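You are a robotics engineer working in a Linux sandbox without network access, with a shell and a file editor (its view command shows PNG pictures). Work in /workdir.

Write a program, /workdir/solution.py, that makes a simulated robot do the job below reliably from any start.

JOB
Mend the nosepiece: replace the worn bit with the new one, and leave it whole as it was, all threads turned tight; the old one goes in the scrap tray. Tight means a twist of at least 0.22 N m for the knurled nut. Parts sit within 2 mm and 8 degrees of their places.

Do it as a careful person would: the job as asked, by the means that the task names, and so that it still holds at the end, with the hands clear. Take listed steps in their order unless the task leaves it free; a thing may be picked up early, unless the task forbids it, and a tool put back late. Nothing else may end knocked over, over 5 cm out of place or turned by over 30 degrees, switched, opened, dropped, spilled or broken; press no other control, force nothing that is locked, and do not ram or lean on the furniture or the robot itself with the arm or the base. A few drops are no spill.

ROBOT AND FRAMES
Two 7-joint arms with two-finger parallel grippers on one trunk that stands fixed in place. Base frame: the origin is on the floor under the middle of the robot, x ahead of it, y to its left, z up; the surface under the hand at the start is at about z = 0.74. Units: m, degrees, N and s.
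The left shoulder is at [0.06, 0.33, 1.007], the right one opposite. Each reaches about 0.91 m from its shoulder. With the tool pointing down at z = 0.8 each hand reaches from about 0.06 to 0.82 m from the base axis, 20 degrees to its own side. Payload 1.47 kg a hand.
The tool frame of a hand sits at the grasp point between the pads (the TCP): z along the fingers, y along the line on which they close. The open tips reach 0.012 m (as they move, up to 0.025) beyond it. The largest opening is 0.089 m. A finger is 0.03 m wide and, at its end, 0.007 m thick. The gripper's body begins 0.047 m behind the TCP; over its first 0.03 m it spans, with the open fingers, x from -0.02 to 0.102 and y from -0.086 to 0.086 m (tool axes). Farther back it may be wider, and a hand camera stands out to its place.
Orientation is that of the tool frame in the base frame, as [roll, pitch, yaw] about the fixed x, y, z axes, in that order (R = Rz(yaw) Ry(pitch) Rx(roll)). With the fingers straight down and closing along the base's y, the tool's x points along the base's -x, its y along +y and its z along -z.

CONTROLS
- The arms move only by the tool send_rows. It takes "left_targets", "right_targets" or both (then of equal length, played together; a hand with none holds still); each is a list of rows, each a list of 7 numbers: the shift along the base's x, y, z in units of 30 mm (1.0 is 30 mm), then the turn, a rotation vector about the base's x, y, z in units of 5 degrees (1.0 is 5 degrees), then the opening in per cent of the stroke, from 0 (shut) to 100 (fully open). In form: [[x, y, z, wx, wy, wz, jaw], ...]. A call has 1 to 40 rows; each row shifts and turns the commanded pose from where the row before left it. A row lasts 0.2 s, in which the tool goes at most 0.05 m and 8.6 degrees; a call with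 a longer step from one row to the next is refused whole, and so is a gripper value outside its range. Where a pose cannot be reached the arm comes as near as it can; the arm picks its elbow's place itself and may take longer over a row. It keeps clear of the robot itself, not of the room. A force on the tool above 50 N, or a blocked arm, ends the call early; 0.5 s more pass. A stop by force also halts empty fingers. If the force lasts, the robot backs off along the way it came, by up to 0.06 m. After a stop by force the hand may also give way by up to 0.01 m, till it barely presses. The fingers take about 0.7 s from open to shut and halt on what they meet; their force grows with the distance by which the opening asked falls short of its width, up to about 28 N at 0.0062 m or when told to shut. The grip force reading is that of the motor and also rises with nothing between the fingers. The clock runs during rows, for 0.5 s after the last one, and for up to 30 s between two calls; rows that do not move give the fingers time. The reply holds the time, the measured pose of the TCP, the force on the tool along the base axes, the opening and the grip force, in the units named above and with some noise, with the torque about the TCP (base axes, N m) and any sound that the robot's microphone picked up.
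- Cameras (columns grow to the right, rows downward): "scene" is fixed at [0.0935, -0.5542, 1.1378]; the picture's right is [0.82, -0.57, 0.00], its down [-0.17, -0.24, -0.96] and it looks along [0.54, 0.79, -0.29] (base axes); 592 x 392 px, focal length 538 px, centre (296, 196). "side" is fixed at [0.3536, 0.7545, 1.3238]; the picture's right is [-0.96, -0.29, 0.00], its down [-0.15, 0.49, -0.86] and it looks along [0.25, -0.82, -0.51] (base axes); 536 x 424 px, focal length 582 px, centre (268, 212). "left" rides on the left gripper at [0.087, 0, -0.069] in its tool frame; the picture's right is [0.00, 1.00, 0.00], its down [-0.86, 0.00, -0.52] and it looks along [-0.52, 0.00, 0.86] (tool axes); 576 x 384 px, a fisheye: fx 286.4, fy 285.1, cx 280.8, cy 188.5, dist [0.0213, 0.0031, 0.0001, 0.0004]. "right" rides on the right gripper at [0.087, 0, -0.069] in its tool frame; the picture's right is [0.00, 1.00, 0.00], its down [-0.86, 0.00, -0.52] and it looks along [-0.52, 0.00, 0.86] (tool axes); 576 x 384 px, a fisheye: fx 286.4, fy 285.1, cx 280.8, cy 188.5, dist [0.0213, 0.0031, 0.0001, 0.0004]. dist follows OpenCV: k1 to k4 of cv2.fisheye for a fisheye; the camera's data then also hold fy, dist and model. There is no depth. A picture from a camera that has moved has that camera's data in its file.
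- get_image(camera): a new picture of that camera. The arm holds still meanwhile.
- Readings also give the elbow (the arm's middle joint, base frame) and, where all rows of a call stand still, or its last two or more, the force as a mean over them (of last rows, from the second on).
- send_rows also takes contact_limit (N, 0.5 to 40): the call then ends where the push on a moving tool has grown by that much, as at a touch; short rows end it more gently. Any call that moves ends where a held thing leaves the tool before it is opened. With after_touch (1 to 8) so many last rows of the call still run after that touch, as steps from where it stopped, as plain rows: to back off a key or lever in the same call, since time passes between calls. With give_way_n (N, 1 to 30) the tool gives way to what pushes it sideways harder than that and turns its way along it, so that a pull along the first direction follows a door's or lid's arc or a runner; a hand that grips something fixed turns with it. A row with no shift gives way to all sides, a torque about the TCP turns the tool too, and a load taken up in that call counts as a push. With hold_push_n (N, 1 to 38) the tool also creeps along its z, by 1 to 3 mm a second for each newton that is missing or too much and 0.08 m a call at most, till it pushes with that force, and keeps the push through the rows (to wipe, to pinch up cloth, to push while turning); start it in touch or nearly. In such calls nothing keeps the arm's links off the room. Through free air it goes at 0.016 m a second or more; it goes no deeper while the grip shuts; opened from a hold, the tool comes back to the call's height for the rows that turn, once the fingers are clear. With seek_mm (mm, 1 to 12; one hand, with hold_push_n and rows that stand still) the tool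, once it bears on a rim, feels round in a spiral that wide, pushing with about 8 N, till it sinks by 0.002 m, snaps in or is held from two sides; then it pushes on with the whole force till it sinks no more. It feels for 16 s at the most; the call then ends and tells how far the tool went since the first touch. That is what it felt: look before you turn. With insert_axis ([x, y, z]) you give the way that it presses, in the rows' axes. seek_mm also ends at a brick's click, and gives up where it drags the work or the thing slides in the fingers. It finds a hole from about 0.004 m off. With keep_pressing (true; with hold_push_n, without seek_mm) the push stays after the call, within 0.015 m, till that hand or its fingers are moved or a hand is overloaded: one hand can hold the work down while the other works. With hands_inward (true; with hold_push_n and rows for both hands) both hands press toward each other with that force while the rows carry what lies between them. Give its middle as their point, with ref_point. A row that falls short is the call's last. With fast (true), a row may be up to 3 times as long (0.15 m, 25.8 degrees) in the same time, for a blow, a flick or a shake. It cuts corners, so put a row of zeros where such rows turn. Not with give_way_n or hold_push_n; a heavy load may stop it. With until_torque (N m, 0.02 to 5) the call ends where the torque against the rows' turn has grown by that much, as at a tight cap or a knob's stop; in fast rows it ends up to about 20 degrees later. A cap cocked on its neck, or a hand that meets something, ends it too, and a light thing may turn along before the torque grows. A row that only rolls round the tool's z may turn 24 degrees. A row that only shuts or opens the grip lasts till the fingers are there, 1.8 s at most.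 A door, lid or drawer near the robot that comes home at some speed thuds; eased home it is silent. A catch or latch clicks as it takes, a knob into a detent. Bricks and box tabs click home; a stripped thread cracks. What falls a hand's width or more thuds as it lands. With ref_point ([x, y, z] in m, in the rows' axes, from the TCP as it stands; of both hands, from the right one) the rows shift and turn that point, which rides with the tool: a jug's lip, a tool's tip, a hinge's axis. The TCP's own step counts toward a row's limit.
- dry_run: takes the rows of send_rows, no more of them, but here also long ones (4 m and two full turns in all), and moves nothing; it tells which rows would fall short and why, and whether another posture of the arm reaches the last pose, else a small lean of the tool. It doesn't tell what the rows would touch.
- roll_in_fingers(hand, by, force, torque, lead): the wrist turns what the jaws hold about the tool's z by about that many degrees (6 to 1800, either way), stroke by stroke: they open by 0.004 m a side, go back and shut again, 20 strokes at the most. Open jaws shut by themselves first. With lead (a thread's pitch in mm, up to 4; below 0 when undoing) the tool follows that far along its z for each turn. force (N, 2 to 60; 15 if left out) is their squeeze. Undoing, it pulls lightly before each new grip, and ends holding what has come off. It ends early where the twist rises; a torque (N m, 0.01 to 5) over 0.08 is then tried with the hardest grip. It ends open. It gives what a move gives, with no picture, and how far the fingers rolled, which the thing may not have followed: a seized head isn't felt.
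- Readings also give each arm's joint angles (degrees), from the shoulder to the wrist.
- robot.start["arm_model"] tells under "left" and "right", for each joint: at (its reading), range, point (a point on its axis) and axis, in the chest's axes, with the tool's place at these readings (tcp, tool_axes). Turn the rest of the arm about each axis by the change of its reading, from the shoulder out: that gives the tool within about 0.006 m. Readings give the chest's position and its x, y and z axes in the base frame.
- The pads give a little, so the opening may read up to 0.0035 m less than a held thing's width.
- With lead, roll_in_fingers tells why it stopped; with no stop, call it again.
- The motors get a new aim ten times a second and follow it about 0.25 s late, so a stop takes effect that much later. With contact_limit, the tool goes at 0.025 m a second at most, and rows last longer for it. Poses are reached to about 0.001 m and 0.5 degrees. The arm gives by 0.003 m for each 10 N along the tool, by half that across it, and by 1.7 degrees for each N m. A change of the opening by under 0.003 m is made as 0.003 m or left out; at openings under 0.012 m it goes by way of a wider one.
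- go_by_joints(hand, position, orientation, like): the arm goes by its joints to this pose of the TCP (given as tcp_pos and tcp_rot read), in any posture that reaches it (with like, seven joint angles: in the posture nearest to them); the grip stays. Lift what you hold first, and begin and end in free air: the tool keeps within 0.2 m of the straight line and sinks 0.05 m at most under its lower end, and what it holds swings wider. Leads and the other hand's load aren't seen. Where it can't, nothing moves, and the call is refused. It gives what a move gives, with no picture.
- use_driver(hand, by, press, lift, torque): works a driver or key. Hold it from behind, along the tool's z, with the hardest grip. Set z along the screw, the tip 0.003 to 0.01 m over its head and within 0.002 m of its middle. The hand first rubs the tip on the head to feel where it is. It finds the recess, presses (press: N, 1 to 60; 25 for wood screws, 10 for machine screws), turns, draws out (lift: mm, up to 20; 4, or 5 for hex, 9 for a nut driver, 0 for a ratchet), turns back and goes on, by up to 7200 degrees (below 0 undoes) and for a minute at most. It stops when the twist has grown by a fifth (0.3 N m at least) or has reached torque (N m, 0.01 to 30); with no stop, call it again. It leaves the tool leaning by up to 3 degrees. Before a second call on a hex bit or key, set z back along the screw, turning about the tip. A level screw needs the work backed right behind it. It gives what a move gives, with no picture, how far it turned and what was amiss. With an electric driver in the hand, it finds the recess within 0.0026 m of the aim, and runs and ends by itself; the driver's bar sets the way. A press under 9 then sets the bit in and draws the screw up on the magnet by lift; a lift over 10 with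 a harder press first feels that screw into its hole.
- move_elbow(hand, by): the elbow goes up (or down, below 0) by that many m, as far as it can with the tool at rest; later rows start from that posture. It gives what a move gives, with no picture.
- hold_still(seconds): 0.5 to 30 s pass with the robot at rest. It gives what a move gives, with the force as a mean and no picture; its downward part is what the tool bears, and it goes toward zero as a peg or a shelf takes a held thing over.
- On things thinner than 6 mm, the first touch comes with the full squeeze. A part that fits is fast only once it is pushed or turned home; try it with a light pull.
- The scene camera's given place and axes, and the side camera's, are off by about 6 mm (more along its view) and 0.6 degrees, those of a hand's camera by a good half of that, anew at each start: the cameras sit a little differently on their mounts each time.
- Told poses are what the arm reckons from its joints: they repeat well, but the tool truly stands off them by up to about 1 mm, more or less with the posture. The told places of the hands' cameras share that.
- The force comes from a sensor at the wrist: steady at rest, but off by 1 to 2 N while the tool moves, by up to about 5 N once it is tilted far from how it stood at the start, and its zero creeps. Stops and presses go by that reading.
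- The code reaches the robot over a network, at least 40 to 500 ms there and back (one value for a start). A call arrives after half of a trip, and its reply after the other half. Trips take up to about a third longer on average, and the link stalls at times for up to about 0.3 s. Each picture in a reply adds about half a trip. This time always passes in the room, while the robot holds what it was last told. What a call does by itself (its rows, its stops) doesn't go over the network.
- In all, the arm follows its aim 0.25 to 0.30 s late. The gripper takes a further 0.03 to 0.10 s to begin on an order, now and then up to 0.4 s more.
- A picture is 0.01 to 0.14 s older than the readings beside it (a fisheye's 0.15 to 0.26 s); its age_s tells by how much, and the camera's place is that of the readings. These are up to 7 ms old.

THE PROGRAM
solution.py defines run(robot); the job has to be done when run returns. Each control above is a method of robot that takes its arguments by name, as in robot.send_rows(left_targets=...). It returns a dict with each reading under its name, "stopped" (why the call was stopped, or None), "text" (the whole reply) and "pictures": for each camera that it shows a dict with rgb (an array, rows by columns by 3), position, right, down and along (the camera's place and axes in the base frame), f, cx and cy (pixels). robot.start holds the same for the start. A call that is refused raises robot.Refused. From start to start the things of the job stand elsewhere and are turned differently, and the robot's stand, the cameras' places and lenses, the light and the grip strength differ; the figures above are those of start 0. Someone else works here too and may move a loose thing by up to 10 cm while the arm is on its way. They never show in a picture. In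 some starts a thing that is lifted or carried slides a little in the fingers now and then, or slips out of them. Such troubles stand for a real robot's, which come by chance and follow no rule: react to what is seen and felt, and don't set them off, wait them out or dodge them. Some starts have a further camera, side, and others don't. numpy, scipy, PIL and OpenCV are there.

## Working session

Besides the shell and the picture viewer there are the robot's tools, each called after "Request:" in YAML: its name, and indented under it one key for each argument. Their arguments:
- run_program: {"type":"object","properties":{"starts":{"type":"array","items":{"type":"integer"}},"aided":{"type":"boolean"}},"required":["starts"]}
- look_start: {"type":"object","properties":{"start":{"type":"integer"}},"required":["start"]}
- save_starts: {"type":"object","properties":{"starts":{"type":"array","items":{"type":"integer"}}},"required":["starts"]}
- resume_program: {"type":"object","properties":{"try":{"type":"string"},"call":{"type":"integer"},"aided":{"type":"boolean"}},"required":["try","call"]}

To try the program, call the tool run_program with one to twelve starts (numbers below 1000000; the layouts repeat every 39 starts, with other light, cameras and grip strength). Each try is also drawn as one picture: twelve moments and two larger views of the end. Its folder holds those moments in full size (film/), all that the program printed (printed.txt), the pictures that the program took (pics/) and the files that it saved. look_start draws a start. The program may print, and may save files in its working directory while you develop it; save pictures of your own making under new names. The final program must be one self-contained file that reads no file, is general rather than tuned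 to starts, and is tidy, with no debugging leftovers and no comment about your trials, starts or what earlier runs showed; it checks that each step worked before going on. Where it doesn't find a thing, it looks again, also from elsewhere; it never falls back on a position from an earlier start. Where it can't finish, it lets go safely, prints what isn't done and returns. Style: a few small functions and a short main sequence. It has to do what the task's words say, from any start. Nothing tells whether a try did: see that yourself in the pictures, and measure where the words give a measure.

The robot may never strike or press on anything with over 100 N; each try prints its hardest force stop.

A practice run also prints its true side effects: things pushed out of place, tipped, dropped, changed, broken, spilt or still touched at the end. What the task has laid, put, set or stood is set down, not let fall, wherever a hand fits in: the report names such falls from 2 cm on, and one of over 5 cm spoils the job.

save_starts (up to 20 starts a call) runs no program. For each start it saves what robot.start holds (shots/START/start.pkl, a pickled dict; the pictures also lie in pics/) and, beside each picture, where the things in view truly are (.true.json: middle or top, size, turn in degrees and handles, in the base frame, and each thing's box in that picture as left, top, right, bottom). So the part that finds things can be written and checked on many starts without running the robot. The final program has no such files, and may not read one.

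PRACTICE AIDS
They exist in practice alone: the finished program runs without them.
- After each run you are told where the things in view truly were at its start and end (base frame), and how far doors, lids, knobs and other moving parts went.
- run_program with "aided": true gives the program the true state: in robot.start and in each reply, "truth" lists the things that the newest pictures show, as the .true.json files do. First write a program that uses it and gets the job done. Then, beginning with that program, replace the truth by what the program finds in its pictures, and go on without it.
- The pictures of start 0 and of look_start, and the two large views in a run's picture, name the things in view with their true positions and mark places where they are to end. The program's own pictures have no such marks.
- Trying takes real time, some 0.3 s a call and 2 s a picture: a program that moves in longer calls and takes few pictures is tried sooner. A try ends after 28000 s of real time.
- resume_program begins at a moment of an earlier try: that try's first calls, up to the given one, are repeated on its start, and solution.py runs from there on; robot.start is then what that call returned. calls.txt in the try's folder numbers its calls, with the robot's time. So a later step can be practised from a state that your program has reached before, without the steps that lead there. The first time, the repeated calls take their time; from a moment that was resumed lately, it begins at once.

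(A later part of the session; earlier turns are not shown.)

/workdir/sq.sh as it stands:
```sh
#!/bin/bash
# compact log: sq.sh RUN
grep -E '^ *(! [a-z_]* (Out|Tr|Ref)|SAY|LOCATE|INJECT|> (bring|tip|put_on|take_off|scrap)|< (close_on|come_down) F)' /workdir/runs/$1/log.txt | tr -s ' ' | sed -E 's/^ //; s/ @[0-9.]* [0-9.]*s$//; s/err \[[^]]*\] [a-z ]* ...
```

```bash
cd /workdir; cat p3_hand.py; sed -n 1,330p p4_job.py
```

```text
# ---------------------------------------------------------------- moving

def attitude(yaw=0.0, lean=0.0, direction=0.0):
    """Fingers down, turned by yaw (0: camera toward the robot), then pointing by lean toward direction."""
    return np.array([yaw, *toward(direction) * lean])


def rotation(att):
    return (Rotation.from_rotvec([att[2], -att[1], 0], degrees=True)
            * Rotation.from_euler('yz', [180, att[0]], degrees=True))


def lean_needed(xy):
    """The lean away from the left shoulder that brings a place within reach, and its direction."""
    return np.clip((distance(xy, SHOULDER) - 0.685) * 270, 0, 50), bearing(np.subtract(xy[:2], SHOULDER))


def reaching(xy, att):
    """The attitude, leaning outward where the arm could not otherwise get over the place."""
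    lean, outward = lean_needed(xy)
    return attitude(att[0], lean, outward) if lean > max(att[1:] @ toward(outward), 0) else att


def middle_yaw(xy):
    """The yaw in the middle of the wrist's range, which spans 350 degrees, when the hand is over a place."""
    return bearing(np.subtract(xy[:2], SHOULDER)) + 176


def finger_reach(opening):
    return np.interp(opening, [0.025, 0.036, 0.05, 0.065, STROKE], [0.0254, 0.0246, 0.023, 0.02, 0.0123])


class Hand:
    """One arm, moved in straight lines. It keeps track of the commanded pose and of what it holds."""

    def __init__(self, robot, side):
        self.robot, self.side, self.reading = robot, side, robot.start
        self.jaw, self.load, self.span = STROKE, None, 0.0
        self.aim, self.att = self.pos, attitude()
        self.take_pose(0)

    @property
    def pos(self):
        return np.array(self.reading[self.side + '_tcp_pos'])

    @property
    def rot(self):
        return Rotation.from_euler('xyz', self.reading[self.side + '_tcp_rot'], degrees=True)

    @property
    def opening(self):
        return self.reading[self.side + '_opening']

    @property
    def twist(self):
        """The torque against a clockwise turn about the vertical, in N m."""
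        return self.reading[self.side + '_torque'][2]

    def take_pose(self, near_yaw, share=1.0):
        """Takes the measured pose for the commanded one, or a share of their difference."""
        fingers = self.rot.apply(UP)
        att = attitude(0, np.degrees(np.arccos(np.clip(-fingers[2], -1, 1))), bearing(fingers))
        att[0] = wrapped(-(rotation(att).inv() * self.rot).as_rotvec(degrees=True)[2], near_yaw)
        self.aim, self.att = self.aim + share * (self.pos - self.aim), self.att + share * (att - self.att)

    def send(self, rows, **limits):
        jaw = float(np.clip(self.jaw / STROKE * 100, 0, 100))
        rows = [[*map(float, row), jaw] for row in rows]
        self.reading = self.robot.send_rows(**{self.side + '_targets': rows}, **limits)
        return self.reading['stopped']

    def check_load(self, stop):
        if self.load and ('left the tool' in (stop or '') or abs(self.opening - self.span) > 0.003):
            raise Slipped(f'the {self.load.name} slipped')

    def move(self, to=None, att=None, step=0.03, turn=8.0, **limits):
        """Goes to a pose, by step and turn a row. Returns whether one of the limits ended the move."""
        to = self.aim if to is None else np.array(to, float)
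        att = self.att if att is None else att
        misses = 0
        while misses < 3:
            shift, swing = to - self.aim, att - self.att
            length, roll, tilt = np.linalg.norm(shift), abs(swing[0]), np.linalg.norm(swing[1:])
            as_roll = max(roll / turn, length / 0.0005, tilt / 0.15)    # rows that only roll may turn farther
            count = int(min(as_roll, max(length / step, (roll + tilt) / min(turn, 8)))) + 1
            sent = min(count, 40)
            way = [rotation(self.att + swing * i / count) for i in range(sent + 1)]
            stop = self.send([[*shift / count / 0.03, *(b * a.inv()).as_rotvec(degrees=True) / 5]
                              for a, b in zip(way, way[1:])], **limits)
            self.aim, self.att = self.aim + shift * sent / count, self.att + swing * sent / count
            force = np.linalg.norm(self.reading[self.side + '_ft_force'])
            astray = (np.linalg.norm(self.pos - self.aim) > 0.0025 + 0.0004 * force
                      or (self.rot * way[-1].inv()).magnitude() > np.radians(3))
            self.take_pose(self.att[0] - swing[0] * sent / count / 2, 1 if stop or astray else 0.3 * (force < 2))
            self.check_load(stop)
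            if stop and 'left the tool' not in stop:
                if not limits:
                    raise Trouble(stop)
                return True
            misses += bool(stop or astray)
            if sent == count and not (stop or astray):
                return False
        raise OutOfReach('the arm does not reach its pose')

    def to_height(self, z, **options):
        return self.move([*self.aim[:2], z], **options)

    def grip(self, opening=0.0):
        self.jaw = opening
        self.send([[0] * 6])
        self.span = self.opening

    def let_go(self):
        self.load = None
        self.grip(self.opening + ROOM)

    def seek(self, push, width_mm):
        """Presses down and feels round for a hole. Returns whether the load is then held from the sides."""
        stop = self.send([[0] * 6] * 5, hold_push_n=push, seek_mm=width_mm, insert_axis=[0, 0, -1])
        self.take_pose(self.att[0])
        self.check_load(stop)
        return stop is not None


# ---------------------------------------------------------------- the workplace

class Job:
    """The working hand and what it has learnt of the workplace."""

    def __init__(self, robot):
        self.robot, self.hand = robot, Hand(robot, 'left')
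        self.bench, self.bench_colour, self.mount = 0.74, None, np.zeros(6)
        self.nose = self.turn = self.feed_heading = self.tray = None
        self.stations = {}  # views of the crowded part of the bench before any part was loose, by their place
        self.places = {}    # where each loose part was last seen or let go
        self.misses = []    # places where the fingers have, since the last good grip, not got hold of the part
        self.blocked = []   # the fingers' footprints in those tries
        self.tops = {}      # height of each part's top in the whole nosepiece

    def look(self, before=None):
        self.hand.send([[0] * 6])
        return View(self.robot.get_image(camera='left')['pictures']['left'], self, before)

    def rise(self):
        hand = self.hand
        if hand.aim[2] < self.bench + TRAVEL - 0.005:
            hand.to_height(self.bench + TRAVEL, att=reaching(hand.aim, hand.att), step=0.01 if hand.load else 0.02)

    def travel(self, xy, att=None, opening=None):
        """Rises, then goes over a place. Without an attitude the hand turns no more than its wrist needs."""
        self.rise()
        if opening is not None:
            self.hand.jaw = opening
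        if att is None:
            att = np.r_[np.clip(self.hand.att[0], middle_yaw(xy) - 160, middle_yaw(xy) + 160), self.hand.att[1:]]
        pose = dict(to=[*xy[:2], self.bench + TRAVEL], att=reaching(xy, att))
        try:
            self.hand.move(**pose, step=0.02 if self.hand.load else 0.03, turn=23)
        except OutOfReach:
            self.restore_posture()
            self.hand.move(**pose, step=0.02)

    def restore_posture(self):
        """Goes over the front of the bench with the elbow upright; it drifts, most of all in a far lean."""
        hand, home = self.hand, [0.52, 0.1, self.bench + 0.28]
        with suppress(OutOfReach):
            self.rise()
        for _ in range(3):
            try:
                hand.reading = self.robot.go_by_joints(hand='left', position=home, orientation=[180, 0, 180],
                                                       like=POSTURE)
                return hand.take_pose(0)
            except self.robot.Refused:
                with suppress(OutOfReach):
                    hand.move(home, attitude(middle_yaw(home)), step=0.02)
                hand.reading = self.robot.move_elbow(hand='left', by=0.2)

    def look_round(self, xy):
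        """Three views of a place, from all sides."""
        views, before = [None] * 3, self.stations.get(tuple(xy), [None] * 3)
        for i in (0, 1, 2) if self.hand.att[0] < middle_yaw(xy) else (2, 1, 0):
            self.travel([max(xy[0], NEAREST), xy[1]], attitude(middle_yaw(xy) + 120 * (i - 1)), STROKE)
            views[i] = self.look(before[i])
        return views

    def crowded(self, point):
        return point[0] > self.nose[0] - 0.115 and abs(point[1] - self.nose[1]) < 0.3

    def lookouts(self, first):
        """Places from which to search: the given one, then others round the nose, the nearest first."""
        others = [self.nose + offset for offset in product((0.02, -0.16, -0.33), np.linspace(-0.44, 0.44, 5))]
        others = [xy for xy in others if 0.24 < distance(xy, SHOULDER) < 0.8 and not self.crowded(xy)]
        return [first] + sorted(others + [np.array(xy) for xy in self.stations], key=lambda xy: distance(xy, first))

    def floor(self, point):
        """Height of the plate or else of the bench at a place."""
        return self.bench + PLATE * np.all(abs(turned(point[:2] - self.nose, -self.turn)) < BOLTS[0] + 0.01)


def survey(job):
    """Finds the nosepiece, calibrates the camera on its plate and feels how high it stands."""
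    hand = job.hand
    Hand(job.robot, 'right').move([0.25, -0.5, 1.15])
    job.restore_posture()
    for xy in np.array([[0.52, 0.1], [0.58, 0.25], [0.56, -0.05], [0.42, 0.1]]):
        hand.move([*xy, job.bench + 0.28], attitude())
        view = job.look()
        job.bench_colour = np.median(view.rgb[10:150, 100:-100].reshape(-1, 3), 0)
        score, xy, turn = spot_fixture(view, xy + [0.1, 0], 0.3, job.bench + PLATE, range(-45, 46, 3))
        if score < 0.6 or distance(xy, SHOULDER) > 0.71:
            continue
        views = job.look_round(xy)
        if fit := calibrate(views, xy, turn, job.bench + PLATE):
            job.mount, job.nose, job.turn = fit
            break
    else:
        raise Trouble('the nosepiece was not found')
    top = feel_top(job, JAW_HEAD, depth=0.03)
    if top is None:
        raise Trouble('the jaw head was not felt on the nosepiece')
    job.bench = top - JAW_HEAD.seat - JAW_HEAD.length
    job.mount, job.nose, job.turn = calibrate(views, job.nose, job.turn, job.bench + PLATE) or fit
    for offset in STATIONS:
        job.stations[tuple(job.nose + offset)] = job.look_round(job.nose + offset)
    job.feed_heading = feed_heading(job, top, job.stations[tuple(job.nose)])


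def feed_heading(job, top, views=None):
    """Which way the feed tube of the jaw head on the nose points."""
    views = views or job.look_round(job.nose)
    middle = [*job.nose, top - JAW_HEAD.length + JAW_HEAD.middle]
    poses = [refined(views, Pose(JAW_HEAD, np.r_[middle, heading, 0, 0]), [0, 0, 0, 12, 0, 0], 5)
             for heading in range(0, 360, 30)]
    return wrapped(max(poses, key=lambda pose: pose.match).heading, middle_yaw(job.nose))


def sightings(job, part):
    """Searches from where a loose part was last, then farther afield. Yields its likely poses with their views."""
    last, seen = job.places[part], []

    def needs_station(point):
        return part.material != 'brass' and job.crowded(point)

    def best(views, xy, half):
        def ruled_out(point):
            return (distance(point, job.nose) < 0.025 or distance(point, SHOULDER) > 0.87
                    or np.any(abs(point[:2] - job.nose) > [0.43, 0.61])     # off the bench
                    or needs_station(point) and not views[0].before
                    or part.material in ('brass', 'dark') and point[0] > job.nose[0] + 0.17     # on the leaflet
                    or any(distance(point, place) < 0.015 for place in seen))
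        return locate(views, part, xy, half, ruled_out)

    for xy in job.lookouts(last)[int(needs_station(last)):]:
        with suppress(OutOfReach):
            overview = job.look_round(xy)
            for middle, half in ((last, 0.04), (xy, 0.2), (xy, 0.2))[int(distance(xy, last) > 0.12):]:
                pose, views = best(overview, middle, half), overview
                if pose and pose.match > 0.6 * part.match and distance(pose.middle, xy) > 0.04:
                    spot = pose.middle
                    if not needs_station(spot):
                        views = job.look_round(spot)
                        pose = best(views, spot, 0.04)
                        seen.append(spot)
                if pose:
                    seen.append(pose.middle)
                    yield pose, views


def find(job, part):
    """The pose of a loose part and the views of it. A doubtful sighting is taken only if no better turns up."""
    def belief(pose):
        others = [xy for other, xy in job.places.items() if other is not part and xy is not job.nose]
        doubts = sum(distance(pose.middle, xy) < 0.04 for xy in job.misses + 2 * others)
        return pose.match * 0.9 ** doubts * np.interp(distance(pose.middle, job.places[part]), [0.06, 0.2], [1.2, 1])

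    doubtful = []
    for pose, views in sightings(job, part):
        if belief(pose) > part.match:
            break
        if pose.match > 0.7 * part.match:
            doubtful.append((pose, views))
    else:
        if not doubtful:
            raise Trouble(f'the {part.name} was not found')
        pose, views = max(doubtful, key=lambda sighting: belief(sighting[0]))
    job.places[part] = pose.middle[:2]
    return pose, views


def find_tray(job):
    for xy in job.lookouts(job.nose + [-0.1, -0.17] if job.tray is None else job.tray[0]):
        for _ in range(2):
            job.travel(xy, attitude(30), None if job.hand.load else STROKE)
            tray = spot_tray(job.look(), xy, job.bench)
            if tray is None:
                break
            xy = tray[0]
            if abs(np.sort(tray[1]) - [0.1, 0.13]).max() < 0.012:
                job.tray = tray
                return xy
    raise Trouble('the scrap tray was not found')


def free_spot(job, wish, before=0.045, beside=(0.045, 0.045)):
    """The place nearest to a wish where the bench is bare: so far before and behind, to the right and left."""
    cells = np.round(np.array([before, *beside]) / 0.005).astype(int)
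    for xy in job.lookouts(wish):
        job.travel(xy)
        points = grid(xy, 0.35, 0.005, job.bench)
        bare = np.uint8(hull([job.look()], 'bench', points) > 0.5)
        room = cv2.erode(bare, np.ones((2 * cells[0] + 1, cells[1] + cells[2] + 1)), anchor=(cells[1], cells[0]))
        spots = [p for p in points[room > 0][:, :2] if p[0] < job.nose[0] - 0.1 and not awkward(job, p)]
        if spots:
            return min(spots, key=lambda p: distance(p, wish))
    raise Trouble('there is no room on the bench')


def awkward(job, point):
    """Whether the hand cannot come straight down on a place with any turn."""
    return distance(point, job.nose) < 0.12 or distance(point, SHOULDER) > 0.71 or point[0] < NEAREST


def feel_top(job, part, depth=0.008):
    """The height of the part's top on the nose, felt with the fingertips; None if it is not there."""
    hand = job.hand
    job.travel(job.nose, attitude(), part.feeler)
    hand.grip(part.feeler)
    lowest = job.bench + part.seat + part.length - depth
    touched = hand.move([*job.nose, lowest + FINGER], step=0.003, contact_limit=2.5)
    top, hand.jaw = hand.pos[2] - FINGER, part.width + ROOM     # narrow fingers could draw the bit along
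    hand.move([*job.nose, hand.pos[2] + 0.004], step=0.002)
    return top if touched else None


# ---------------------------------------------------------------- handling loose parts

def come_down(job, point, att, opening, leeway=0.006, feel=False):
    """Lowers the open fingers to a point. Returns whether they got there, or no more than leeway short of it.

    With feel, the fingertips feel for what lies under them, and stop where they will just clear it when shut.
    """
    hand, swing = job.hand, FINGER - finger_reach(opening)
    if distance(point, hand.aim) > 0.003 or np.linalg.norm(att - hand.att) > 3:
        job.travel(point, att, opening)
    hand.grip(opening)
    if distance(point, job.nose) > 0.12:
        hand.move([*point[:2], max(point[2] + 0.06, job.bench + 0.12)], att)
    hand.move(point - UP * (swing + 0.005) * feel, att, step=0.004, contact_limit=3)
    if feel:
        hand.to_height(hand.pos[2] + swing + 0.001)
    return hand.pos[2] < point[2] + leeway


def close_on(job, part, width, less=0.003):
    """Grips. Returns whether something of that width is held, or something narrower by up to less."""
    hand = job.hand
    hand.grip()
    if max(width - less, THINNEST) < hand.opening < width + 0.003:
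        hand.load, job.misses, job.blocked = part, [], []
        return True
    hand.let_go()
    return False


def grip_at(job, part, point, att):
    return come_down(job, point, att, part.width + ROOM) and close_on(job, part, part.width)


def lift(job):
    job.hand.to_height(job.hand.aim[2] + 0.025, step=0.004)
    job.rise()


def set_down(job, xy):
    """Lowers the load over a place till it rests, and lets go."""
    hand = job.hand
    job.travel(xy)
    hand.to_height(job.bench + hand.load.length + FINGER + 0.02, step=0.02)
    if not hand.to_height(job.bench + 0.01, step=0.003, contact_limit=2.5):
        raise Trouble('the bench was not felt')
    job.places[hand.load] = hand.pos[:2]
    hand.let_go()
    job.rise()


def park(job):
    row = {JAW_HEAD: 0.21, TUBE: 0.14, NUT: 0.07, SPRING: 0.0}
    wish = job.nose + ([-0.13, row[job.hand.load]] if job.hand.load in row else [-0.22, 0.05])
    set_down(job, free_spot(job, wish))


def support(job, height):
    """The height of what a part rests on, from that of its underside as seen."""
    return job.bench if height < job.bench + 0.005 else height


@dataclass
class Grasp:
    xy: np.ndarray
    att: np.ndarray
    width: float
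    heights: np.ndarray     # of the piece of the part between the fingers

    @property
    def prints(self):
        """The places under the open fingertips."""
        sides = np.outer([1, -1], self.width / 2 + np.array([0.005, 0.01, 0.015])).ravel()
        return self.xy + turned(list(product(np.linspace(-0.017, 0.017, 7), sides)), self.att[0])


def grasp_of(pose, yaw, shift):
    """The grasp of a part with a yaw, shifted from its middle away from the camera's side."""
    points = np.linspace(*np.split(pose.place(outline(pose.part)), 2, 1), 9).reshape(-1, 3)
    along, across = turned(points[:, :2] - pose.middle[:2], -yaw).T
    taken = abs(along - shift) < 0.015
    xy = pose.middle[:2] + turned([shift, (across[taken].min() + across[taken].max()) / 2], yaw)
    lean, outward = lean_needed(xy)
    att = attitude(wrapped(yaw, middle_yaw(xy)), max(lean - 6, 0), outward)     # the arm reaches farther down there
    return Grasp(xy, att, np.ptp(across[taken]), points[taken, 2])


def reach_for(job, pose, grasp, room):
    """Brings the fingertips down round a loose part, with so much room. Returns whether they got low enough."""
    fingers, floor = rotation(grasp.att).apply(UP), support(job, grasp.heights.min())
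    point = np.r_[grasp.xy, floor + 0.015 * np.hypot(*fingers[:2])] - fingers * FINGER
    leeway = 0.006 if pose.upright else grasp.heights.mean() - floor + 0.001
    leeway += min(0.0005 * len(job.blocked), 0.004)
    with suppress(OutOfReach):
        point[2] += (pose.part.hold - FINGER) * pose.upright
        return come_down(job, point, grasp.att, grasp.width + room, leeway, feel=not pose.upright)
    return False


def grasps(job, pose, views):
    """The ways to grip a part anyhow, each with how unpromising it looks."""
    for yaw in pose.heading + np.arange(0, 360, 15):
        slack = 0.011 + (pose.part.length / 2 - 0.007) * abs(toward(yaw - pose.heading)[0]) * (not pose.upright)
        for shift in np.linspace(-slack, slack, 7):
            grasp = grasp_of(pose, yaw, shift)
            points = np.insert(grasp.prints, 2, job.bench, 1)[None]
            bare = np.max([view.sample(view.map_of('bench'), points) for view in views], 0)
            behind, beside = turned(job.nose - grasp.xy, -yaw)
            meets_nose = ramp(behind, 0.05, 0.03) * ramp(behind, -0.13, -0.11) * ramp(abs(beside), 0.11, 0.09)
            meets_trunk = ramp(grasp.xy[0] - 0.1 * toward(yaw)[0], NEAREST - 0.1, NEAREST - 0.15)
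            meets_bench = (np.linalg.norm(grasp.att[1:]) + grasp.att[1:] @ toward(yaw)) / 20
            askew = abs(toward(2 * (yaw - pose.heading))[1]) * (not pose.upright)
            if THINNEST < grasp.width < 0.046 and abs(grasp.att[0] - middle_yaw(grasp.xy)) < 168:
                yield ((1 - bare.mean()) ** 0.5 + meets_nose + meets_trunk + meets_bench + 0.3 * askew
                       + 5 * grasp.width + 0.15 * (shift / slack) ** 2), grasp


def settle(job, part):
    """Shuts leaning fingers part way round a thin part and lowers them again, since the lower one then rises."""
    hand = job.hand
```

```bash
cd /workdir; sed -n 330,700p p4_job.py; cat dev.py
```

```text
    hand = job.hand
    rises = (hand.opening / 2 - part.radius) * abs(hand.rot.apply([0, 1, 0])[2])
    if rises > 0.0005 and part.radius < 0.007:
        hand.grip(2 * part.radius + 0.003)
        hand.to_height(hand.aim[2] - rises - 0.002, step=0.001, contact_limit=2)


def bring_into_the_open(job, pose, views):
    """Takes a part that is hard to get at, by whatever the fingers can reach, to the free bench."""
    ways = list(grasps(job, pose, views))

    def cost(way):
        return way[0] + 0.7 * sum((cdist(way[1].prints, prints).min(1) < 0.005).mean() for prints in job.blocked)

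    for _ in range(5):
        grasp = min(ways, key=cost)[1]
        job.blocked.append(grasp.prints)
        if reach_for(job, pose, grasp, 0.012):
            settle(job, pose.part)
            if close_on(job, pose.part, grasp.width + 0.002, less=STROKE):
                lift(job)
                return park(job)
            break
    job.misses.append(pose.middle)


def pick(job, pose, views, along):
    """Grips a standing part by its sides, or a lying one so far from its foot with the camera toward its top.

    Where that cannot be done the part is brought into the open instead. Returns whether it is held.
    """
    part = pose.part
    if pose.upright:
        grasp = replace(grasp_of(pose, pose.heading, 0), width=part.width)
    else:
        grasp = grasp_of(pose, pose.heading + 180, part.middle - along)
    if len(job.misses) < 2 and not awkward(job, grasp.xy) and reach_for(job, pose, grasp, ROOM):
        if close_on(job, part, grasp.width):
            return True
        job.misses.append(pose.middle)
    else:
        bring_into_the_open(job, pose, views)
    return False


def tip_over(job):
    """Sets the load down with the fingers nearly level, so that it is turned by a right angle."""
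    hand, part = job.hand, job.hand.load
    lift(job)
    job.travel(hand.aim, attitude(0 if hand.att[0] < 90 else 180))
    spot = free_spot(job, job.nose + [-0.25, -0.02], 0.085, (0.05, 0.22))
    job.travel(spot, attitude(TIP_DIRECTION + 180))
    hand.move([*spot, job.bench + 0.13], attitude(TIP_DIRECTION + 180, 80 if part is TUBE else 72, TIP_DIRECTION))
    set_down(job, hand.aim)
    job.restore_posture()


def fetch(job, part):
    """Finds a part and grips it upright; one that has fallen is first stood up again."""
    for _ in range(TRIES):
        pose, views = find(job, part)
        if part is NUT and not pose.upright:    # a nut that has been tipped from upside down has its top this way
            pose.values[3] = TIP_DIRECTION + wrapped(2 * (pose.heading - TIP_DIRECTION), 0) / 2
        if pick(job, pose, views, 0.033 if part is TUBE else 0.017):
            if pose.upright and not (part is NUT and upside_down(views, pose)):
                return lift(job)
            tip_over(job)
    raise Trouble(f'the {part.name} could not be picked up')


def fetch_new_bit(job):
    """Grips the new bit. Returns the attitude that holds it upright, and its foot in the tool's axes."""
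    hand = job.hand
    for _ in range(TRIES):
        pose, views = find(job, NEW_BIT)
        if pose.upright:
            lean, outward = lean_needed(pose.middle)
            lean, foot = max(lean, 30), np.r_[pose.middle[:2], job.bench + 0.008]
            att = attitude(outward + 180, lean, outward)
            held = grip_at(job, NEW_BIT, foot + UP * 0.042 - rotation(att).apply(UP) * 0.012, att)
            outward = lean_needed(job.nose)[1]
        else:
            held = pick(job, pose, views, 0.045)
            lean, outward, foot = 90, -75, np.r_[pose.place([0, 0, 0])[:2], support(job, pose.underside) + 0.004]
        if held:
            foot = hand.rot.inv().apply(foot - hand.pos) * [1, 0, 1]
            lift(job)
            if abs(hand.opening - NEW_BIT.width) < 0.0012:
                return attitude(outward + 180, lean, outward), foot
            park(job)
    raise Trouble('the new bit could not be picked up')


# ---------------------------------------------------------------- work on the nose

def grip_on_nose(job, part, top):
    yaw = feed_heading(job, top) if part is JAW_HEAD else 0
    return grip_at(job, part, np.r_[job.nose, top - part.length + part.hold], attitude(yaw))


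def unscrew(job):
    """Turns the gripped nut in half turns till a light pull takes it off its thread."""
    hand, z = job.hand, job.hand.aim[2]
    for _ in range(14):
        hand.move([*job.nose, z + 0.001], attitude(180), turn=15)
        if not hand.to_height(z + 0.011, step=0.002, contact_limit=5):
            return
        hand.load, z = None, min(z + 0.0006, job.bench + NUT.seat + NUT.hold)
        regrip_nut(job, z, 0)
        hand.load = NUT
    raise Trouble('the nut does not come off')


def regrip_nut(job, z, yaw):
    """Opens, turns back and grips again. Returns the torque reading of the free hand."""
    hand = job.hand
    hand.grip(NUT.width + 0.01)
    hand.move([*job.nose, z], attitude(yaw), turn=23)
    zero = hand.twist
    hand.grip()
    return zero


def twist_home(job, z):
    """Turns the nut in small steps, reading the twist at rest after each. Returns the greatest."""
    hand, zero, greatest = job.hand, regrip_nut(job, z, 90), 0.0
    for yaw in range(88, 20, -2):
        hand.move(att=attitude(yaw))
        greatest = max(greatest, hand.twist - zero)
        if greatest > TIGHT * 1.6:
            break
    return greatest


def tighten(job):
    """Runs the loose nut down its thread in half turns, then twists it well beyond what is asked."""
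    hand, z, twist = job.hand, job.bench + NUT.seat + NUT.hold, 0.0
    for _ in range(14):
        regrip_nut(job, z, 180)
        if hand.move([*job.nose, z - 0.001], attitude(0), turn=10, until_torque=0.1):
            twist = twist_home(job, z)
            if twist > TIGHT * 1.2:
                break
        z = max(z - 0.00075, job.tops[NUT] - NUT.length + NUT.hold)
    hand.let_go()
    top = feel_top(job, NUT)
    if twist <= TIGHT * 1.2 or top is None or abs(top - job.tops[NUT]) > 0.0015:
        raise Trouble('the nut did not come tight on its seat')
    print(f'The nut is tightened with {twist:.2f} N m.')


def spring_stayed(job):
    view = job.look()
    side = (view.eye[:2] - job.nose) / distance(view.eye, job.nose) * SPRING.radius
    points = np.array([[[*job.nose + side, job.bench + SPRING.seat + s] for s in np.linspace(0.012, 0.02, 9)]])
    return view.sample(view.map_of('blue'), points).mean() > 0.3


def draw_tube(job):
    """Twists the gripped tube up off the spring, which otherwise tends to come along inside it."""
    hand, z = job.hand, job.hand.aim[2]
    for _ in range(TRIES):
        hand.move([*job.nose, z + 0.028], attitude(180), step=0.0012)
        hand.move([*job.nose, z + 0.06], attitude(0))
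        if spring_stayed(job):
            return
        insert(job, np.r_[job.nose, z])
    raise Trouble('the spring does not stay behind when the guide tube is drawn')


def insert(job, goal):
    """Lowers the load till the TCP is at the goal, feeling round for the hole. Returns whether it went in."""
    hand = job.hand
    push = {JAW_HEAD: 20, SPRING: 3}.get(hand.load, 6)
    xy = goal[:2]
    for width_mm in (2.5, 2.5, 4, 6):
        hand.move([*xy, goal[2] - 0.002], step=0.003, contact_limit=3)
        bears_at = hand.pos[2]
        if bears_at < goal[2] + 0.0015 and hand.load is not JAW_HEAD:
            return True
        held = hand.seek(push, width_mm)
        if hand.pos[2] < goal[2] + 0.0015 or held and hand.pos[2] > bears_at - 0.002:
            return True
        xy = hand.pos[:2]
    return False


def clear_hand(job):
    """After a setback: what is partly on the nose is lowered onto it; what else is still held is parked."""
    hand = job.hand
    if hand.load:
        job.places[hand.load] = hand.pos[:2]
        hand.grip()
        if hand.opening < 0.002:
            hand.let_go()
        elif distance(hand.pos, job.nose) < 0.02 and hand.pos[2] < job.bench + 0.165:
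            hand.to_height(job.bench + 0.09, step=0.003, contact_limit=2.5)
            hand.let_go()
    job.restore_posture()
    if hand.load:
        park(job)


def persisting(job, part, attempt):
    """Repeats an attempt till it returns True."""
    upset = False
    for _ in range(TRIES):
        try:
            if upset:
                clear_hand(job)
            upset = False
            if attempt():
                return
        except (Slipped, OutOfReach) as setback:
            print(f'Trying again: {setback}.')
            upset = True
    raise Trouble(f'the {part.name} could not be put in its place')


def take_off(job, part):
    def attempt():
        top = feel_top(job, part)
        job.tops.setdefault(part, top or job.bench + part.seat + part.length)
        if top is None:     # it is off already, and is looked for when its turn comes
            return True
        if not grip_on_nose(job, part, top):
            return False
        {NUT: unscrew, TUBE: draw_tube}.get(part, lift)(job)
        job.travel(job.hand.aim, attitude())
        park(job)
        return True

    job.places[part] = job.nose
    persisting(job, part, attempt)


def put_on(job, part):
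    """Brings a part onto the nose, and feels that it sits as high as before (the nut: on its thread's start).

    First it makes sure that the part under it is still there.
    """
    hand = job.hand
    seated = job.bench + NUT.seat + NUT.length if part is NUT else job.tops.get(part, job.tops[WORN_BIT])
    under = {SPRING: NEW_BIT, TUBE: SPRING, NUT: TUBE}.get(part)

    def attempt():
        top = feel_top(job, part)
        att, foot = attitude(job.feed_heading if part is JAW_HEAD else 0), UP * part.hold
        if top is not None:
            if abs(top - seated) < 0.0015 and (part is not JAW_HEAD or abs(feed_heading(job, top) - att[0]) < 4):
                return True
            if not grip_on_nose(job, part, top):
                return False
            hand.to_height(hand.aim[2] + 0.012, step=0.003)
            hand.move(att=att)
        elif part is NEW_BIT:
            att, foot = fetch_new_bit(job)
        else:
            if under:
                put_on(job, under)
            fetch(job, part)
        goal = np.r_[job.nose, job.bench + part.seat] - rotation(att).apply(foot)
        if top is None:
            job.travel(goal, att)
        job.places[part] = job.nose
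        if insert(job, goal):
            hand.let_go()
        if np.linalg.norm(att[1:]) > 55:
            job.restore_posture()
        if hand.load:
            park(job)
        return False

    job.places.setdefault(part, job.nose + [0.04, -0.1])
    persisting(job, part, attempt)


def in_tray(job, pose):
    middle, sides, heading = job.tray
    ends = pose.place([[0, 0, 0], [0, 0, pose.part.length]])
    return np.all(abs(turned(ends[:, :2] - middle, -heading)) < sides / 2) and ends[:, 2].max() < job.bench + 0.024


def scrap_worn_bit(job):
    """Draws the worn bit with the hand leaning one way and lays it in the tray with it leaning the other."""
    hand, laid = job.hand, []

    def attempt():
        top = None if laid else feel_top(job, WORN_BIT)
        job.tops.setdefault(WORN_BIT, top)
        if top is not None:
            att, beyond, lean = attitude(0, 45, 0), 0.016, 40
            point = np.r_[job.nose, top - 0.04] - rotation(att).apply(UP) * beyond
            if not grip_at(job, WORN_BIT, point, att):
                return False
        else:
            pose, views = find(job, WORN_BIT)
            find_tray(job)
            if in_tray(job, pose):
                return True
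            if not pick(job, pose, views, 0.036):
                return False
            beyond, lean = 0.021, 0
        lift(job)
        tray = find_tray(job)
        att = reaching(tray, attitude(120, lean, -60))
        spot = tray - rotation(att).apply(UP)[:2] * beyond
        job.travel(spot, att)
        set_down(job, spot)
        laid.append(spot)
        job.restore_posture()
        return False

    job.places[WORN_BIT] = job.nose
    persisting(job, WORN_BIT, attempt)


def withdraw(job):
    """Puts down whatever is still held and takes the hand out of the way."""
    for action in (lambda: job.hand.load and park(job), lambda: job.travel([0.45, 0.25], attitude(), STROKE)):
        try:
            action()
        except (Trouble, job.robot.Refused) as trouble:
            print(f'While withdrawing: {trouble}')


def run(robot):
    job = Job(robot)
    stack = (JAW_HEAD, NUT, TUBE, SPRING)
    steps = [('find the nosepiece', survey),
             *[(f'take off the {part.name}', take_off, part) for part in stack],
             ('lay the worn bit in the scrap tray', scrap_worn_bit),
             *[(f'put on the {part.name}', put_on, part) for part in (NEW_BIT, SPRING, TUBE, NUT)],
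             ('tighten the nut', tighten),
             ('put on the jaw head', put_on, JAW_HEAD)]
    for done, (_, step, *arguments) in enumerate(steps):
        try:
            step(job, *arguments)
        except (Trouble, robot.Refused) as trouble:
            print(f'Stopped: {trouble}. Not done: ' + '; '.join(name for name, *_ in steps[done:]) + '.')
            break
    else:
        print('The nosepiece is mended and the worn bit lies in the scrap tray.')
    withdraw(job)

# ================= development only =================
import pickle as _pickle, builtins as _b, functools as _ft, time as _time, random as _random
np.set_printoptions(suppress=True, precision=4, linewidth=250)
_log = open('log.txt', 'w'); _S = dict(truth={}, t=0, n=0, finds=[], job=None, depth=0)
def _p(*a): _b.print(*a, file=_log, flush=True)
def print(*a): _b.print(*a); _p('SAY', *a)
_NAMES = ('jaw head', 'knurled nut', 'guide tube', 'return spring', 'worn bit', 'new bit', 'scrap tray')
def _tr(name):
    t = _S['truth'].get(name)
    return t and f"{name} {t['centre']} y{t['yaw']} t{t['tilt']} @{t['at']}"
class _Robot:
    def __init__(s, r): s.r = r; s.start = r.start; s.Refused = r.Refused; s.note(r.start)
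    def note(s, r):
        for t in r.get('truth', []):
            if 'centre' in t and t['name'] in _NAMES: _S['truth'][t['name']] = {**t, 'at': r.get('time_s', _S['t'])}
    def get_image(s, **k):
        r = s.r.get_image(**k); _S['n'] += 1; s.note(r); return r
    def show(s, tag, r):
        _S['n'] += 1; _S['t'] = r['time_s']
        ex = [l[:160] for l in r['text'].split('\n') if l and not l.startswith(('left_', 'left joints allow', 'right', 'chest', 'time_s', 'truth'))]
        j = _S['job']; att = ''
        if j: 
            h = Hand.__new__(Hand); h.side = 'left'; h.reading = r; h.aim = h.pos; h.att = attitude(130); h.take_pose(130); att = np.round(h.att, 1)
        _p('  ' * _S['depth'], f"#{_S['n']} {r['time_s']}", tag, r['left_tcp_pos'], att, 'F', r['left_ft_force'], 'Tz', r['left_torque'][2], 'op', r['left_opening'], r['left_gripper_force'], 'J', *[int(a) for a in r['left_joint angles'][:3]], ex or '')
    def send_rows(s, **k):
        rows = k.get('left_targets'); j = _S['job']
        if rows and j and j.hand.load and INJECT: k = _inject(j, k)
        r = s.r.send_rows(**k)
        s.show(f"{len(rows or [])}r " + ' '.join(f'{a}={b}' for a, b in k.items() if 'targets' not in a and a != 'insert_axis'), r); return r
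    def move_elbow(s, **k):
        r = s.r.move_elbow(**k); s.show('elbow', r); return r
    def go_by_joints(s, **k):
        r = s.r.go_by_joints(**k); s.show('joints', r); _p(r['left_joint angles']); return r
INJECT = {}
def _inject(job, k):
    """Opens the fingers part way through a move, to practise the recovery."""
    rows = k['left_targets']; name = job.hand.load.name; d = np.array(rows)[:, :3].sum(0) * 0.03
    if 'hold_push_n' in k or len(rows) < 3 or INJECT.get(name, 0) <= 0 or np.linalg.norm(d) < 0.02: return k
    if _rng.random() < _S['rate'] * np.linalg.norm(d * [1.5, 1.5, 1]):
        i = _rng.randrange(1, len(rows))
        if 'contact_limit' in k: i = _rng.randrange(1, len(rows) // 2 + 1)
        INJECT[name] -= 1; w = min(100, (job.hand.opening + 0.008) / STROKE * 100)
        _p('INJECT', name, i, len(rows), np.round(job.hand.pos + d * i / len(rows) - [*job.nose, 0], 3))
        more = rows[i:i + 3]
        k = dict(left_targets=rows[:i] + [r[:6] + [w] for r in more] + [[0] * 6 + [w]] * 2 + [[0] * 7] * 4)
    return k
def _wrap(name):
    f = globals()[name]
    @_ft.wraps(f)
    def g(job, *a, **k):
        _p('  ' * _S['depth'], '>', name, *[getattr(x, 'name', None) or getattr(getattr(x, 'part', None), 'name', None) or (x if not callable(x) and not isinstance(x, list) else '') for x in a]); _S['depth'] += 1
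        try: r = f(job, *a, **k)
        except Exception as e: _p('  ' * _S['depth'], '! ', name, repr(e)); raise
        finally: _S['depth'] -= 1
        if name == 'survey': _p('SURVEY', job.nose, job.turn, job.bench, job.mount, job.feed_heading, job.bench_colour, _tr('guide tube'))
        elif name in ('feel_top', 'feed_heading', 'find_tray', 'free_spot', 'close_on', 'come_down', 'spring_stayed'): _p('  ' * _S['depth'], '<', name, r, _tr('scrap tray') if name == 'find_tray' else _tr('jaw head') if name == 'feed_heading' else _tr('return spring') if name == 'spring_stayed' else '')
        elif name == 'tighten': job.look(); _p('TIGHT', _tr('knurled nut'))
        return r
    globals()[name] = g
for _n in 'survey feed_heading find find_tray free_spot feel_top come_down close_on pick set_down bring_into_the_open tip_over fetch fetch_new_bit unscrew tighten spring_stayed draw_tube insert take_off put_on scrap_worn_bit withdraw'.split(): _wrap(_n)
_locate = locate
def locate(views, part, xy, half, ruled_out):
    t0 = _time.time(); p = _locate(views, part, xy, half, ruled_out); t = _S['truth'].get(part.name); j = _S['job']
    e = p and t and np.round((p.place([0.008 * (part is JAW_HEAD), 0, part.length / 2]) - t['centre']) * 1000, 1)
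    _p('LOCATE', part.name, half, 'S' if views[0].before else '-', p and f'm {p.match:.2f} {p.values[:3]} {np.round(p.values[3:])}', 'err', e, _tr(part.name), f'{_time.time() - t0:.1f}s')
    _S['finds'].append(dict(part=part.name, pics=[v.picture for v in views], xy=np.array(xy), half=half, truth=dict(_S['truth']), t=_S['t'], mount=j.mount, before=[v.before and v.before.picture for v in views], bench=j.bench, colour=j.bench_colour, nose=j.nose, turn=j.turn))
    return p
_run, _Job = run, Job
class Job(_Job):
    def __init__(s, robot): _Job.__init__(s, robot); _S['job'] = s
def run(robot):
    global _rng
    _rng = _random.Random(str(robot.start['left_tcp_pos']) + str(robot.start['pictures']['left']['rgb'].sum()))
    if 'SETUP' in globals(): SETUP()
    try: _run(_Robot(robot))
    finally: _pickle.dump(_S['finds'], open('finds.pkl', 'wb'))
```

```bash
cd /workdir; ./sq.sh 039_start83 | head -40; grep -n "INJECT" runs/039_start83/log.txt; awk '/INJECT knurled/{f=1} f{print; n++} n>70{exit}' runs/039_start83/log.txt | cut -c1-220
```

```text
1	> take_off jaw head
2	> take_off knurled nut
3	knurled nut slipped.
4	< close_on False 
5	< close_on False 
6	< close_on False 
7	< close_on False 
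8	< close_on False 
9	< close_on False 
10	< close_on False 
11	< close_on False 
12	< close_on False 
13	< close_on False 
14	< close_on False 
15	< close_on False 
16	< close_on False 
17	< close_on False 
18	< close_on False 
19	< close_on False 
20	< close_on False 
21	< close_on False 
22	< close_on False 
23	SAY Stopped: the knurled nut could not be put in its place. Not done: take off the knurled nut; take off the guide tube; take off the return spring; l
```

```bash
cd /workdir; awk '/take_off knurled/{f=1} f{print; n++} n>120{exit}' runs/039_start83/log.txt | cut -c1-200 | tail -75; ls runs/039_start83 runs/039_start83/film
```

```text
     #114 187.3 13r  [0.6821, 0.1047, 0.8374] [180.2  -0.2  -0.1] F [-5.1, 1.6, 0.3] Tz 0.01 op 0.036 27.7 J 30 46 -15 
     #115 189.1 6r contact_limit=5 [0.6844, 0.1045, 0.8486] [179.9   0.2   0.1] F [-0.2, 0.1, -1.0] Tz 0.0 op 0.036 27.6 J 30 46 -15 
   #116 191.4 12r  [0.6843, 0.1044, 0.9222] [179.8   0.3   0.1] F [0.5, -0.3, -1.1] Tz 0.0 op 0.0 22.7 J 29 43 -16 ['stopped in row 9 (left hand): the held thing left the tool; the commanded pose is n
SAY Trying again: the knurled nut slipped.
   #117 192.2 1r  [0.6845, 0.1044, 0.9223] [179.8   0.3   0.1] F [0.5, -0.5, -0.6] Tz 0.01 op 0.0 22.9 J 29 43 -15 
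   #118 193.3 1r  [0.6845, 0.1045, 0.9223] [179.8   0.3   0.1] F [0.4, -0.3, -0.7] Tz 0.0 op 0.016 0.0 J 29 43 -15 
   #119 194.5 2r  [0.6844, 0.1045, 0.9592] [179.8   0.3   0.1] F [-0.1, -0.6, -0.2] Tz -0.01 op 0.016 0.0 J 28 43 -15 
   #120 198.6 joints [0.5194, 0.1002, 1.0193] [ 0.  -0.1 -0.1] F [-0.2, 0.1, -0.1] Tz -0.01 op 0.016 0.1 J 21 7 5 
[21.8, 7.0, 5.0, 99.8, -0.5, 73.2, -153.0]
   > feel_top knurled nut
     #121 201.2 6r  [0.6848, 0.1045, 0.96] [0.  0.1 0.1] F [0.3, -0.1, 0.1] Tz -0.01 op 0.0301 0.1 J 19 42 0 
     #122 202.9 1r  [0.6844, 0.1052, 0.9588] [0.  0.1 0.1] F [0.3, -0.3, -0.1] Tz 0.0 op 0.0301 0.0 J 19 42 0 
     #123 209.0 39r contact_limit=2.5 [0.6848, 0.1046, 0.8822] [0.  0.1 0.1] F [0.2, -0.6, -0.1] Tz 0.0 op 0.0301 0.3 J 19 43 1 ["stopped in row 28 (left hand): the force on the tool changed by as muc
     #124 210.2 3r  [0.6832, 0.105, 0.8864] [0.  0.1 0.1] F [0.1, -0.5, -0.4] Tz 0.0 op 0.052 0.0 J 19 43 1 
   < feel_top 0.8572 
   > come_down [0.6837 0.1051 0.8682] [0. 0. 0.] 0.052
     #125 211.0 1r  [0.6833, 0.1049, 0.8865] [0.  0.1 0.1] F [0.1, -0.3, -0.3] Tz 0.0 op 0.052 0.0 J 19 43 1 
     #126 212.7 5r contact_limit=3 [0.6834, 0.1057, 0.8682] [0.  0.1 0.1] F [0.1, -0.6, 0.1] Tz 0.01 op 0.052 0.0 J 19 44 1 
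   < come_down True 
   > close_on knurled nut 0.036
     #127 214.3 1r  [0.6835, 0.106, 0.8684] [0.  0.1 0.2] F [-0.3, -0.1, -0.2] Tz 0.01 op 0.0396 27.6 J 19 44 1 
     #128 215.3 1r  [0.6835, 0.106, 0.8685] [0.  0.1 0.2] F [0.1, -0.5, -0.2] Tz 0.01 op 0.0556 0.0 J 19 44 1 
   < close_on False 
   > feel_top knurled nut
     #129 216.9 5r  [0.6831, 0.1056, 0.9593] [0.  0.1 0.2] F [0.2, -0.1, -0.5] Tz 0.0 op 0.0556 0.1 J 18 42 2 
     #130 218.3 1r  [0.6835, 0.1047, 0.9588] [0.  0.1 0.1] F [0.1, -0.3, -0.3] Tz 0.0 op 0.0295 0.1 J 18 42 2 
     #131 219.2 1r  [0.6837, 0.1049, 0.9591] [0.  0.2 0.1] F [0.2, -0.1, -0.3] Tz 0.0 op 0.0295 0.1 J 18 42 2 
     #132 225.5 39r contact_limit=2.5 [0.6834, 0.1045, 0.8835] [0.  0.1 0.1] F [0.3, -0.5, 0.4] Tz 0.0 op 0.0295 0.5 J 18 43 3 ["stopped in row 29 (left hand): the force on the tool changed by as much
     #133 226.7 3r  [0.6834, 0.1059, 0.8877] [0.  0.1 0.1] F [-0.1, -0.2, 0.1] Tz -0.01 op 0.0517 0.0 J 17 43 3 
   < feel_top 0.8584999999999999 
   > come_down [0.6837 0.1051 0.8695] [0. 0. 0.] 0.052
     #134 227.6 1r  [0.6834, 0.1058, 0.8875] [0.  0.1 0.1] F [-0.2, -0.4, 0.1] Tz -0.01 op 0.0517 0.0 J 17 43 3 
     #135 229.2 5r contact_limit=3 [0.6837, 0.1057, 0.8692] [ 0.  -0.3  0. ] F [-0.3, -0.4, -0.1] Tz -0.01 op 0.0517 0.0 J 17 44 3 
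   < come_down True 
   > close_on knurled nut 0.036
     #136 230.8 1r  [0.6838, 0.1058, 0.8692] [ 0.  -0.4  0. ] F [-0.5, 0.2, -0.1] Tz -0.02 op 0.04 28.0 J 17 44 3 
     #137 231.8 1r  [0.6838, 0.1058, 0.8692] [ 0.  -0.4  0. ] F [-0.1, -0.3, -0.1] Tz -0.01 op 0.0556 0.0 J 17 44 3 
   < close_on False 
   > feel_top knurled nut
     #138 233.5 5r  [0.6838, 0.1059, 0.9581] [ 0.  -0.3 -0.1] F [-0.4, -0.1, -0.4] Tz 0.0 op 0.0556 0.0 J 17 42 4 
     #139 234.8 1r  [0.6838, 0.1058, 0.9589] [ 0.  -0.2 -0.1] F [-0.2, -0.3, -0.1] Tz -0.01 op 0.0295 0.0 J 17 42 4 
     #140 235.7 1r  [0.6838, 0.1058, 0.9589] [ 0.  -0.2 -0.1] F [-0.1, -0.3, 0.1] Tz -0.01 op 0.0295 0.1 J 17 42 4 
     #141 242.0 39r contact_limit=2.5 [0.6838, 0.1047, 0.8835] [ 0.  -0.2 -0.1] F [0.2, -0.6, 0.3] Tz 0.0 op 0.0301 0.1 J 16 43 4 ["stopped in row 29 (left hand): the force on the tool changed by as m
     #142 243.2 3r  [0.6833, 0.1057, 0.8874] [ 0.  -0.2 -0.1] F [-0.1, -0.4, 0.0] Tz 0.0 op 0.052 0.0 J 16 43 4 
   < feel_top 0.8584999999999999 
   > come_down [0.6837 0.1051 0.8695] [0. 0. 0.] 0.052
     #143 244.1 1r  [0.6833, 0.1057, 0.8871] [ 0.  -0.2 -0.1] F [-0.2, -0.3, 0.0] Tz 0.0 op 0.052 0.1 J 16 43 4 
     #144 245.7 5r contact_limit=3 [0.6834, 0.1054, 0.8692] [0.  0.3 0.1] F [0.0, -0.4, 0.0] Tz 0.0 op 0.0517 0.0 J 16 43 4 
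   < come_down True 
   > close_on knurled nut 0.036
     #145 247.3 1r  [0.6834, 0.1056, 0.8694] [0.  0.3 0.1] F [-0.1, -0.1, 0.0] Tz 0.0 op 0.04 28.0 J 16 43 4 
     #146 248.3 1r  [0.6834, 0.1055, 0.8694] [0.  0.3 0.1] F [0.0, -0.3, -0.1] Tz 0.0 op 0.0556 0.1 J 16 43 4 
   < close_on False 
   > feel_top knurled nut
     #147 250.0 5r  [0.6836, 0.1057, 0.9586] [0.  0.3 0.1] F [-0.1, -0.4, -0.3] Tz -0.01 op 0.0556 0.0 J 16 42 5 
     #148 251.3 1r  [0.6838, 0.1055, 0.9593] [0.  0.3 0.1] F [-0.2, -0.3, 0.2] Tz -0.01 op 0.0295 0.1 J 16 42 5 
     #149 252.2 1r  [0.6838, 0.1055, 0.9593] [0.  0.3 0.1] F [-0.2, -0.3, -0.1] Tz -0.01 op 0.0295 0.0 J 16 42 5 
     #150 258.5 39r contact_limit=2.5 [0.6844, 0.1048, 0.8836] [0.  0.3 0. ] F [-0.1, -0.7, 0.2] Tz -0.02 op 0.0301 0.7 J 15 43 6 ["stopped in row 28 (left hand): the force on the tool changed by as m
     #151 259.7 3r  [0.6835, 0.1061, 0.8877] [0.  0.3 0. ] F [-0.2, -0.1, -0.2] Tz -0.01 op 0.052 0.0 J 15 43 6 
   < feel_top 0.8586 
   > come_down [0.6837 0.1051 0.8696] [0. 0. 0.] 0.052
     #152 260.5 1r  [0.6835, 0.1061, 0.8875] [0.  0.3 0. ] F [-0.3, 0.0, -0.3] Tz 0.0 op 0.052 0.1 J 15 43 6 
     #153 262.2 5r contact_limit=3 [0.6838, 0.1053, 0.8693] [ 0.  -0.2 -0.1] F [-0.2, -0.1, -0.1] Tz 0.0 op 0.052 0.1 J 15 44 6 
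   < come_down True 
   > close_on knurled nut 0.036
     #154 263.2 1r  [0.6826, 0.1054, 0.8693] [ 0.  -0.2 -0.1] F [-0.3, 0.2, -0.1] Tz 0.0 op 0.04 27.8 J 15 44 6 
     #155 264.2 1r  [0.6826, 0.1054, 0.8693] [ 0.  -0.2 -0.1] F [-0.1, -0.1, -0.1] Tz -0.01 op 0.0556 0.0 J 15 44 6 
   < close_on False 
   > feel_top knurled nut
     #156 265.9 5r  [0.683, 0.105, 0.959] [ 0.  -0.2 -0.1] F [-0.2, -0.2, -0.5] Tz 0.0 op 0.0556 0.0 J 15 42 7 
     #157 266.7 1r  [0.6832, 0.1047, 0.9597] [ 0.  -0.2 -0.1] F [-0.1, -0.2, -0.2] Tz 0.0 op 0.0295 0.0 J 15 42 7 
     #158 267.6 1r  [0.6832, 0.1048, 0.9597] [ 0.  -0.1 -0.1] F [-0.2, -0.4, -0.2] Tz 0.0 op 0.0295 0.0 J 15 42 7 
     #159 273.7 39r contact_limit=2.5 [0.6835, 0.1047, 0.8837] [ 0.  -0.2 -0.1] F [0.2, -0.5, 0.0] Tz 0.0 op 0.0301 0.6 J 14 43 7 ["stopped in row 28 (left hand): the force on the tool changed by as m
     #160 274.9 3r  [0.684, 0.1053, 0.8875] [-0.1 -0.2 -0.1] F [-0.2, -0.3, -0.1] Tz 0.0 op 0.0517 0.0 J 14 43 7 
   < feel_top 0.8587 
runs/039_start83:
calls.txt
film
film.png
finds.pkl
log.txt
pics
printed.txt
solution.py

runs/039_start83/film:
00_0s.png
01_26s.png
02_49s.png
03_74s.png
04_97s.png
05_129s.png
06_168s.png
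07_210s.png
08_274s.png
09_340s.png
10_426s.png
11_511s.png
```

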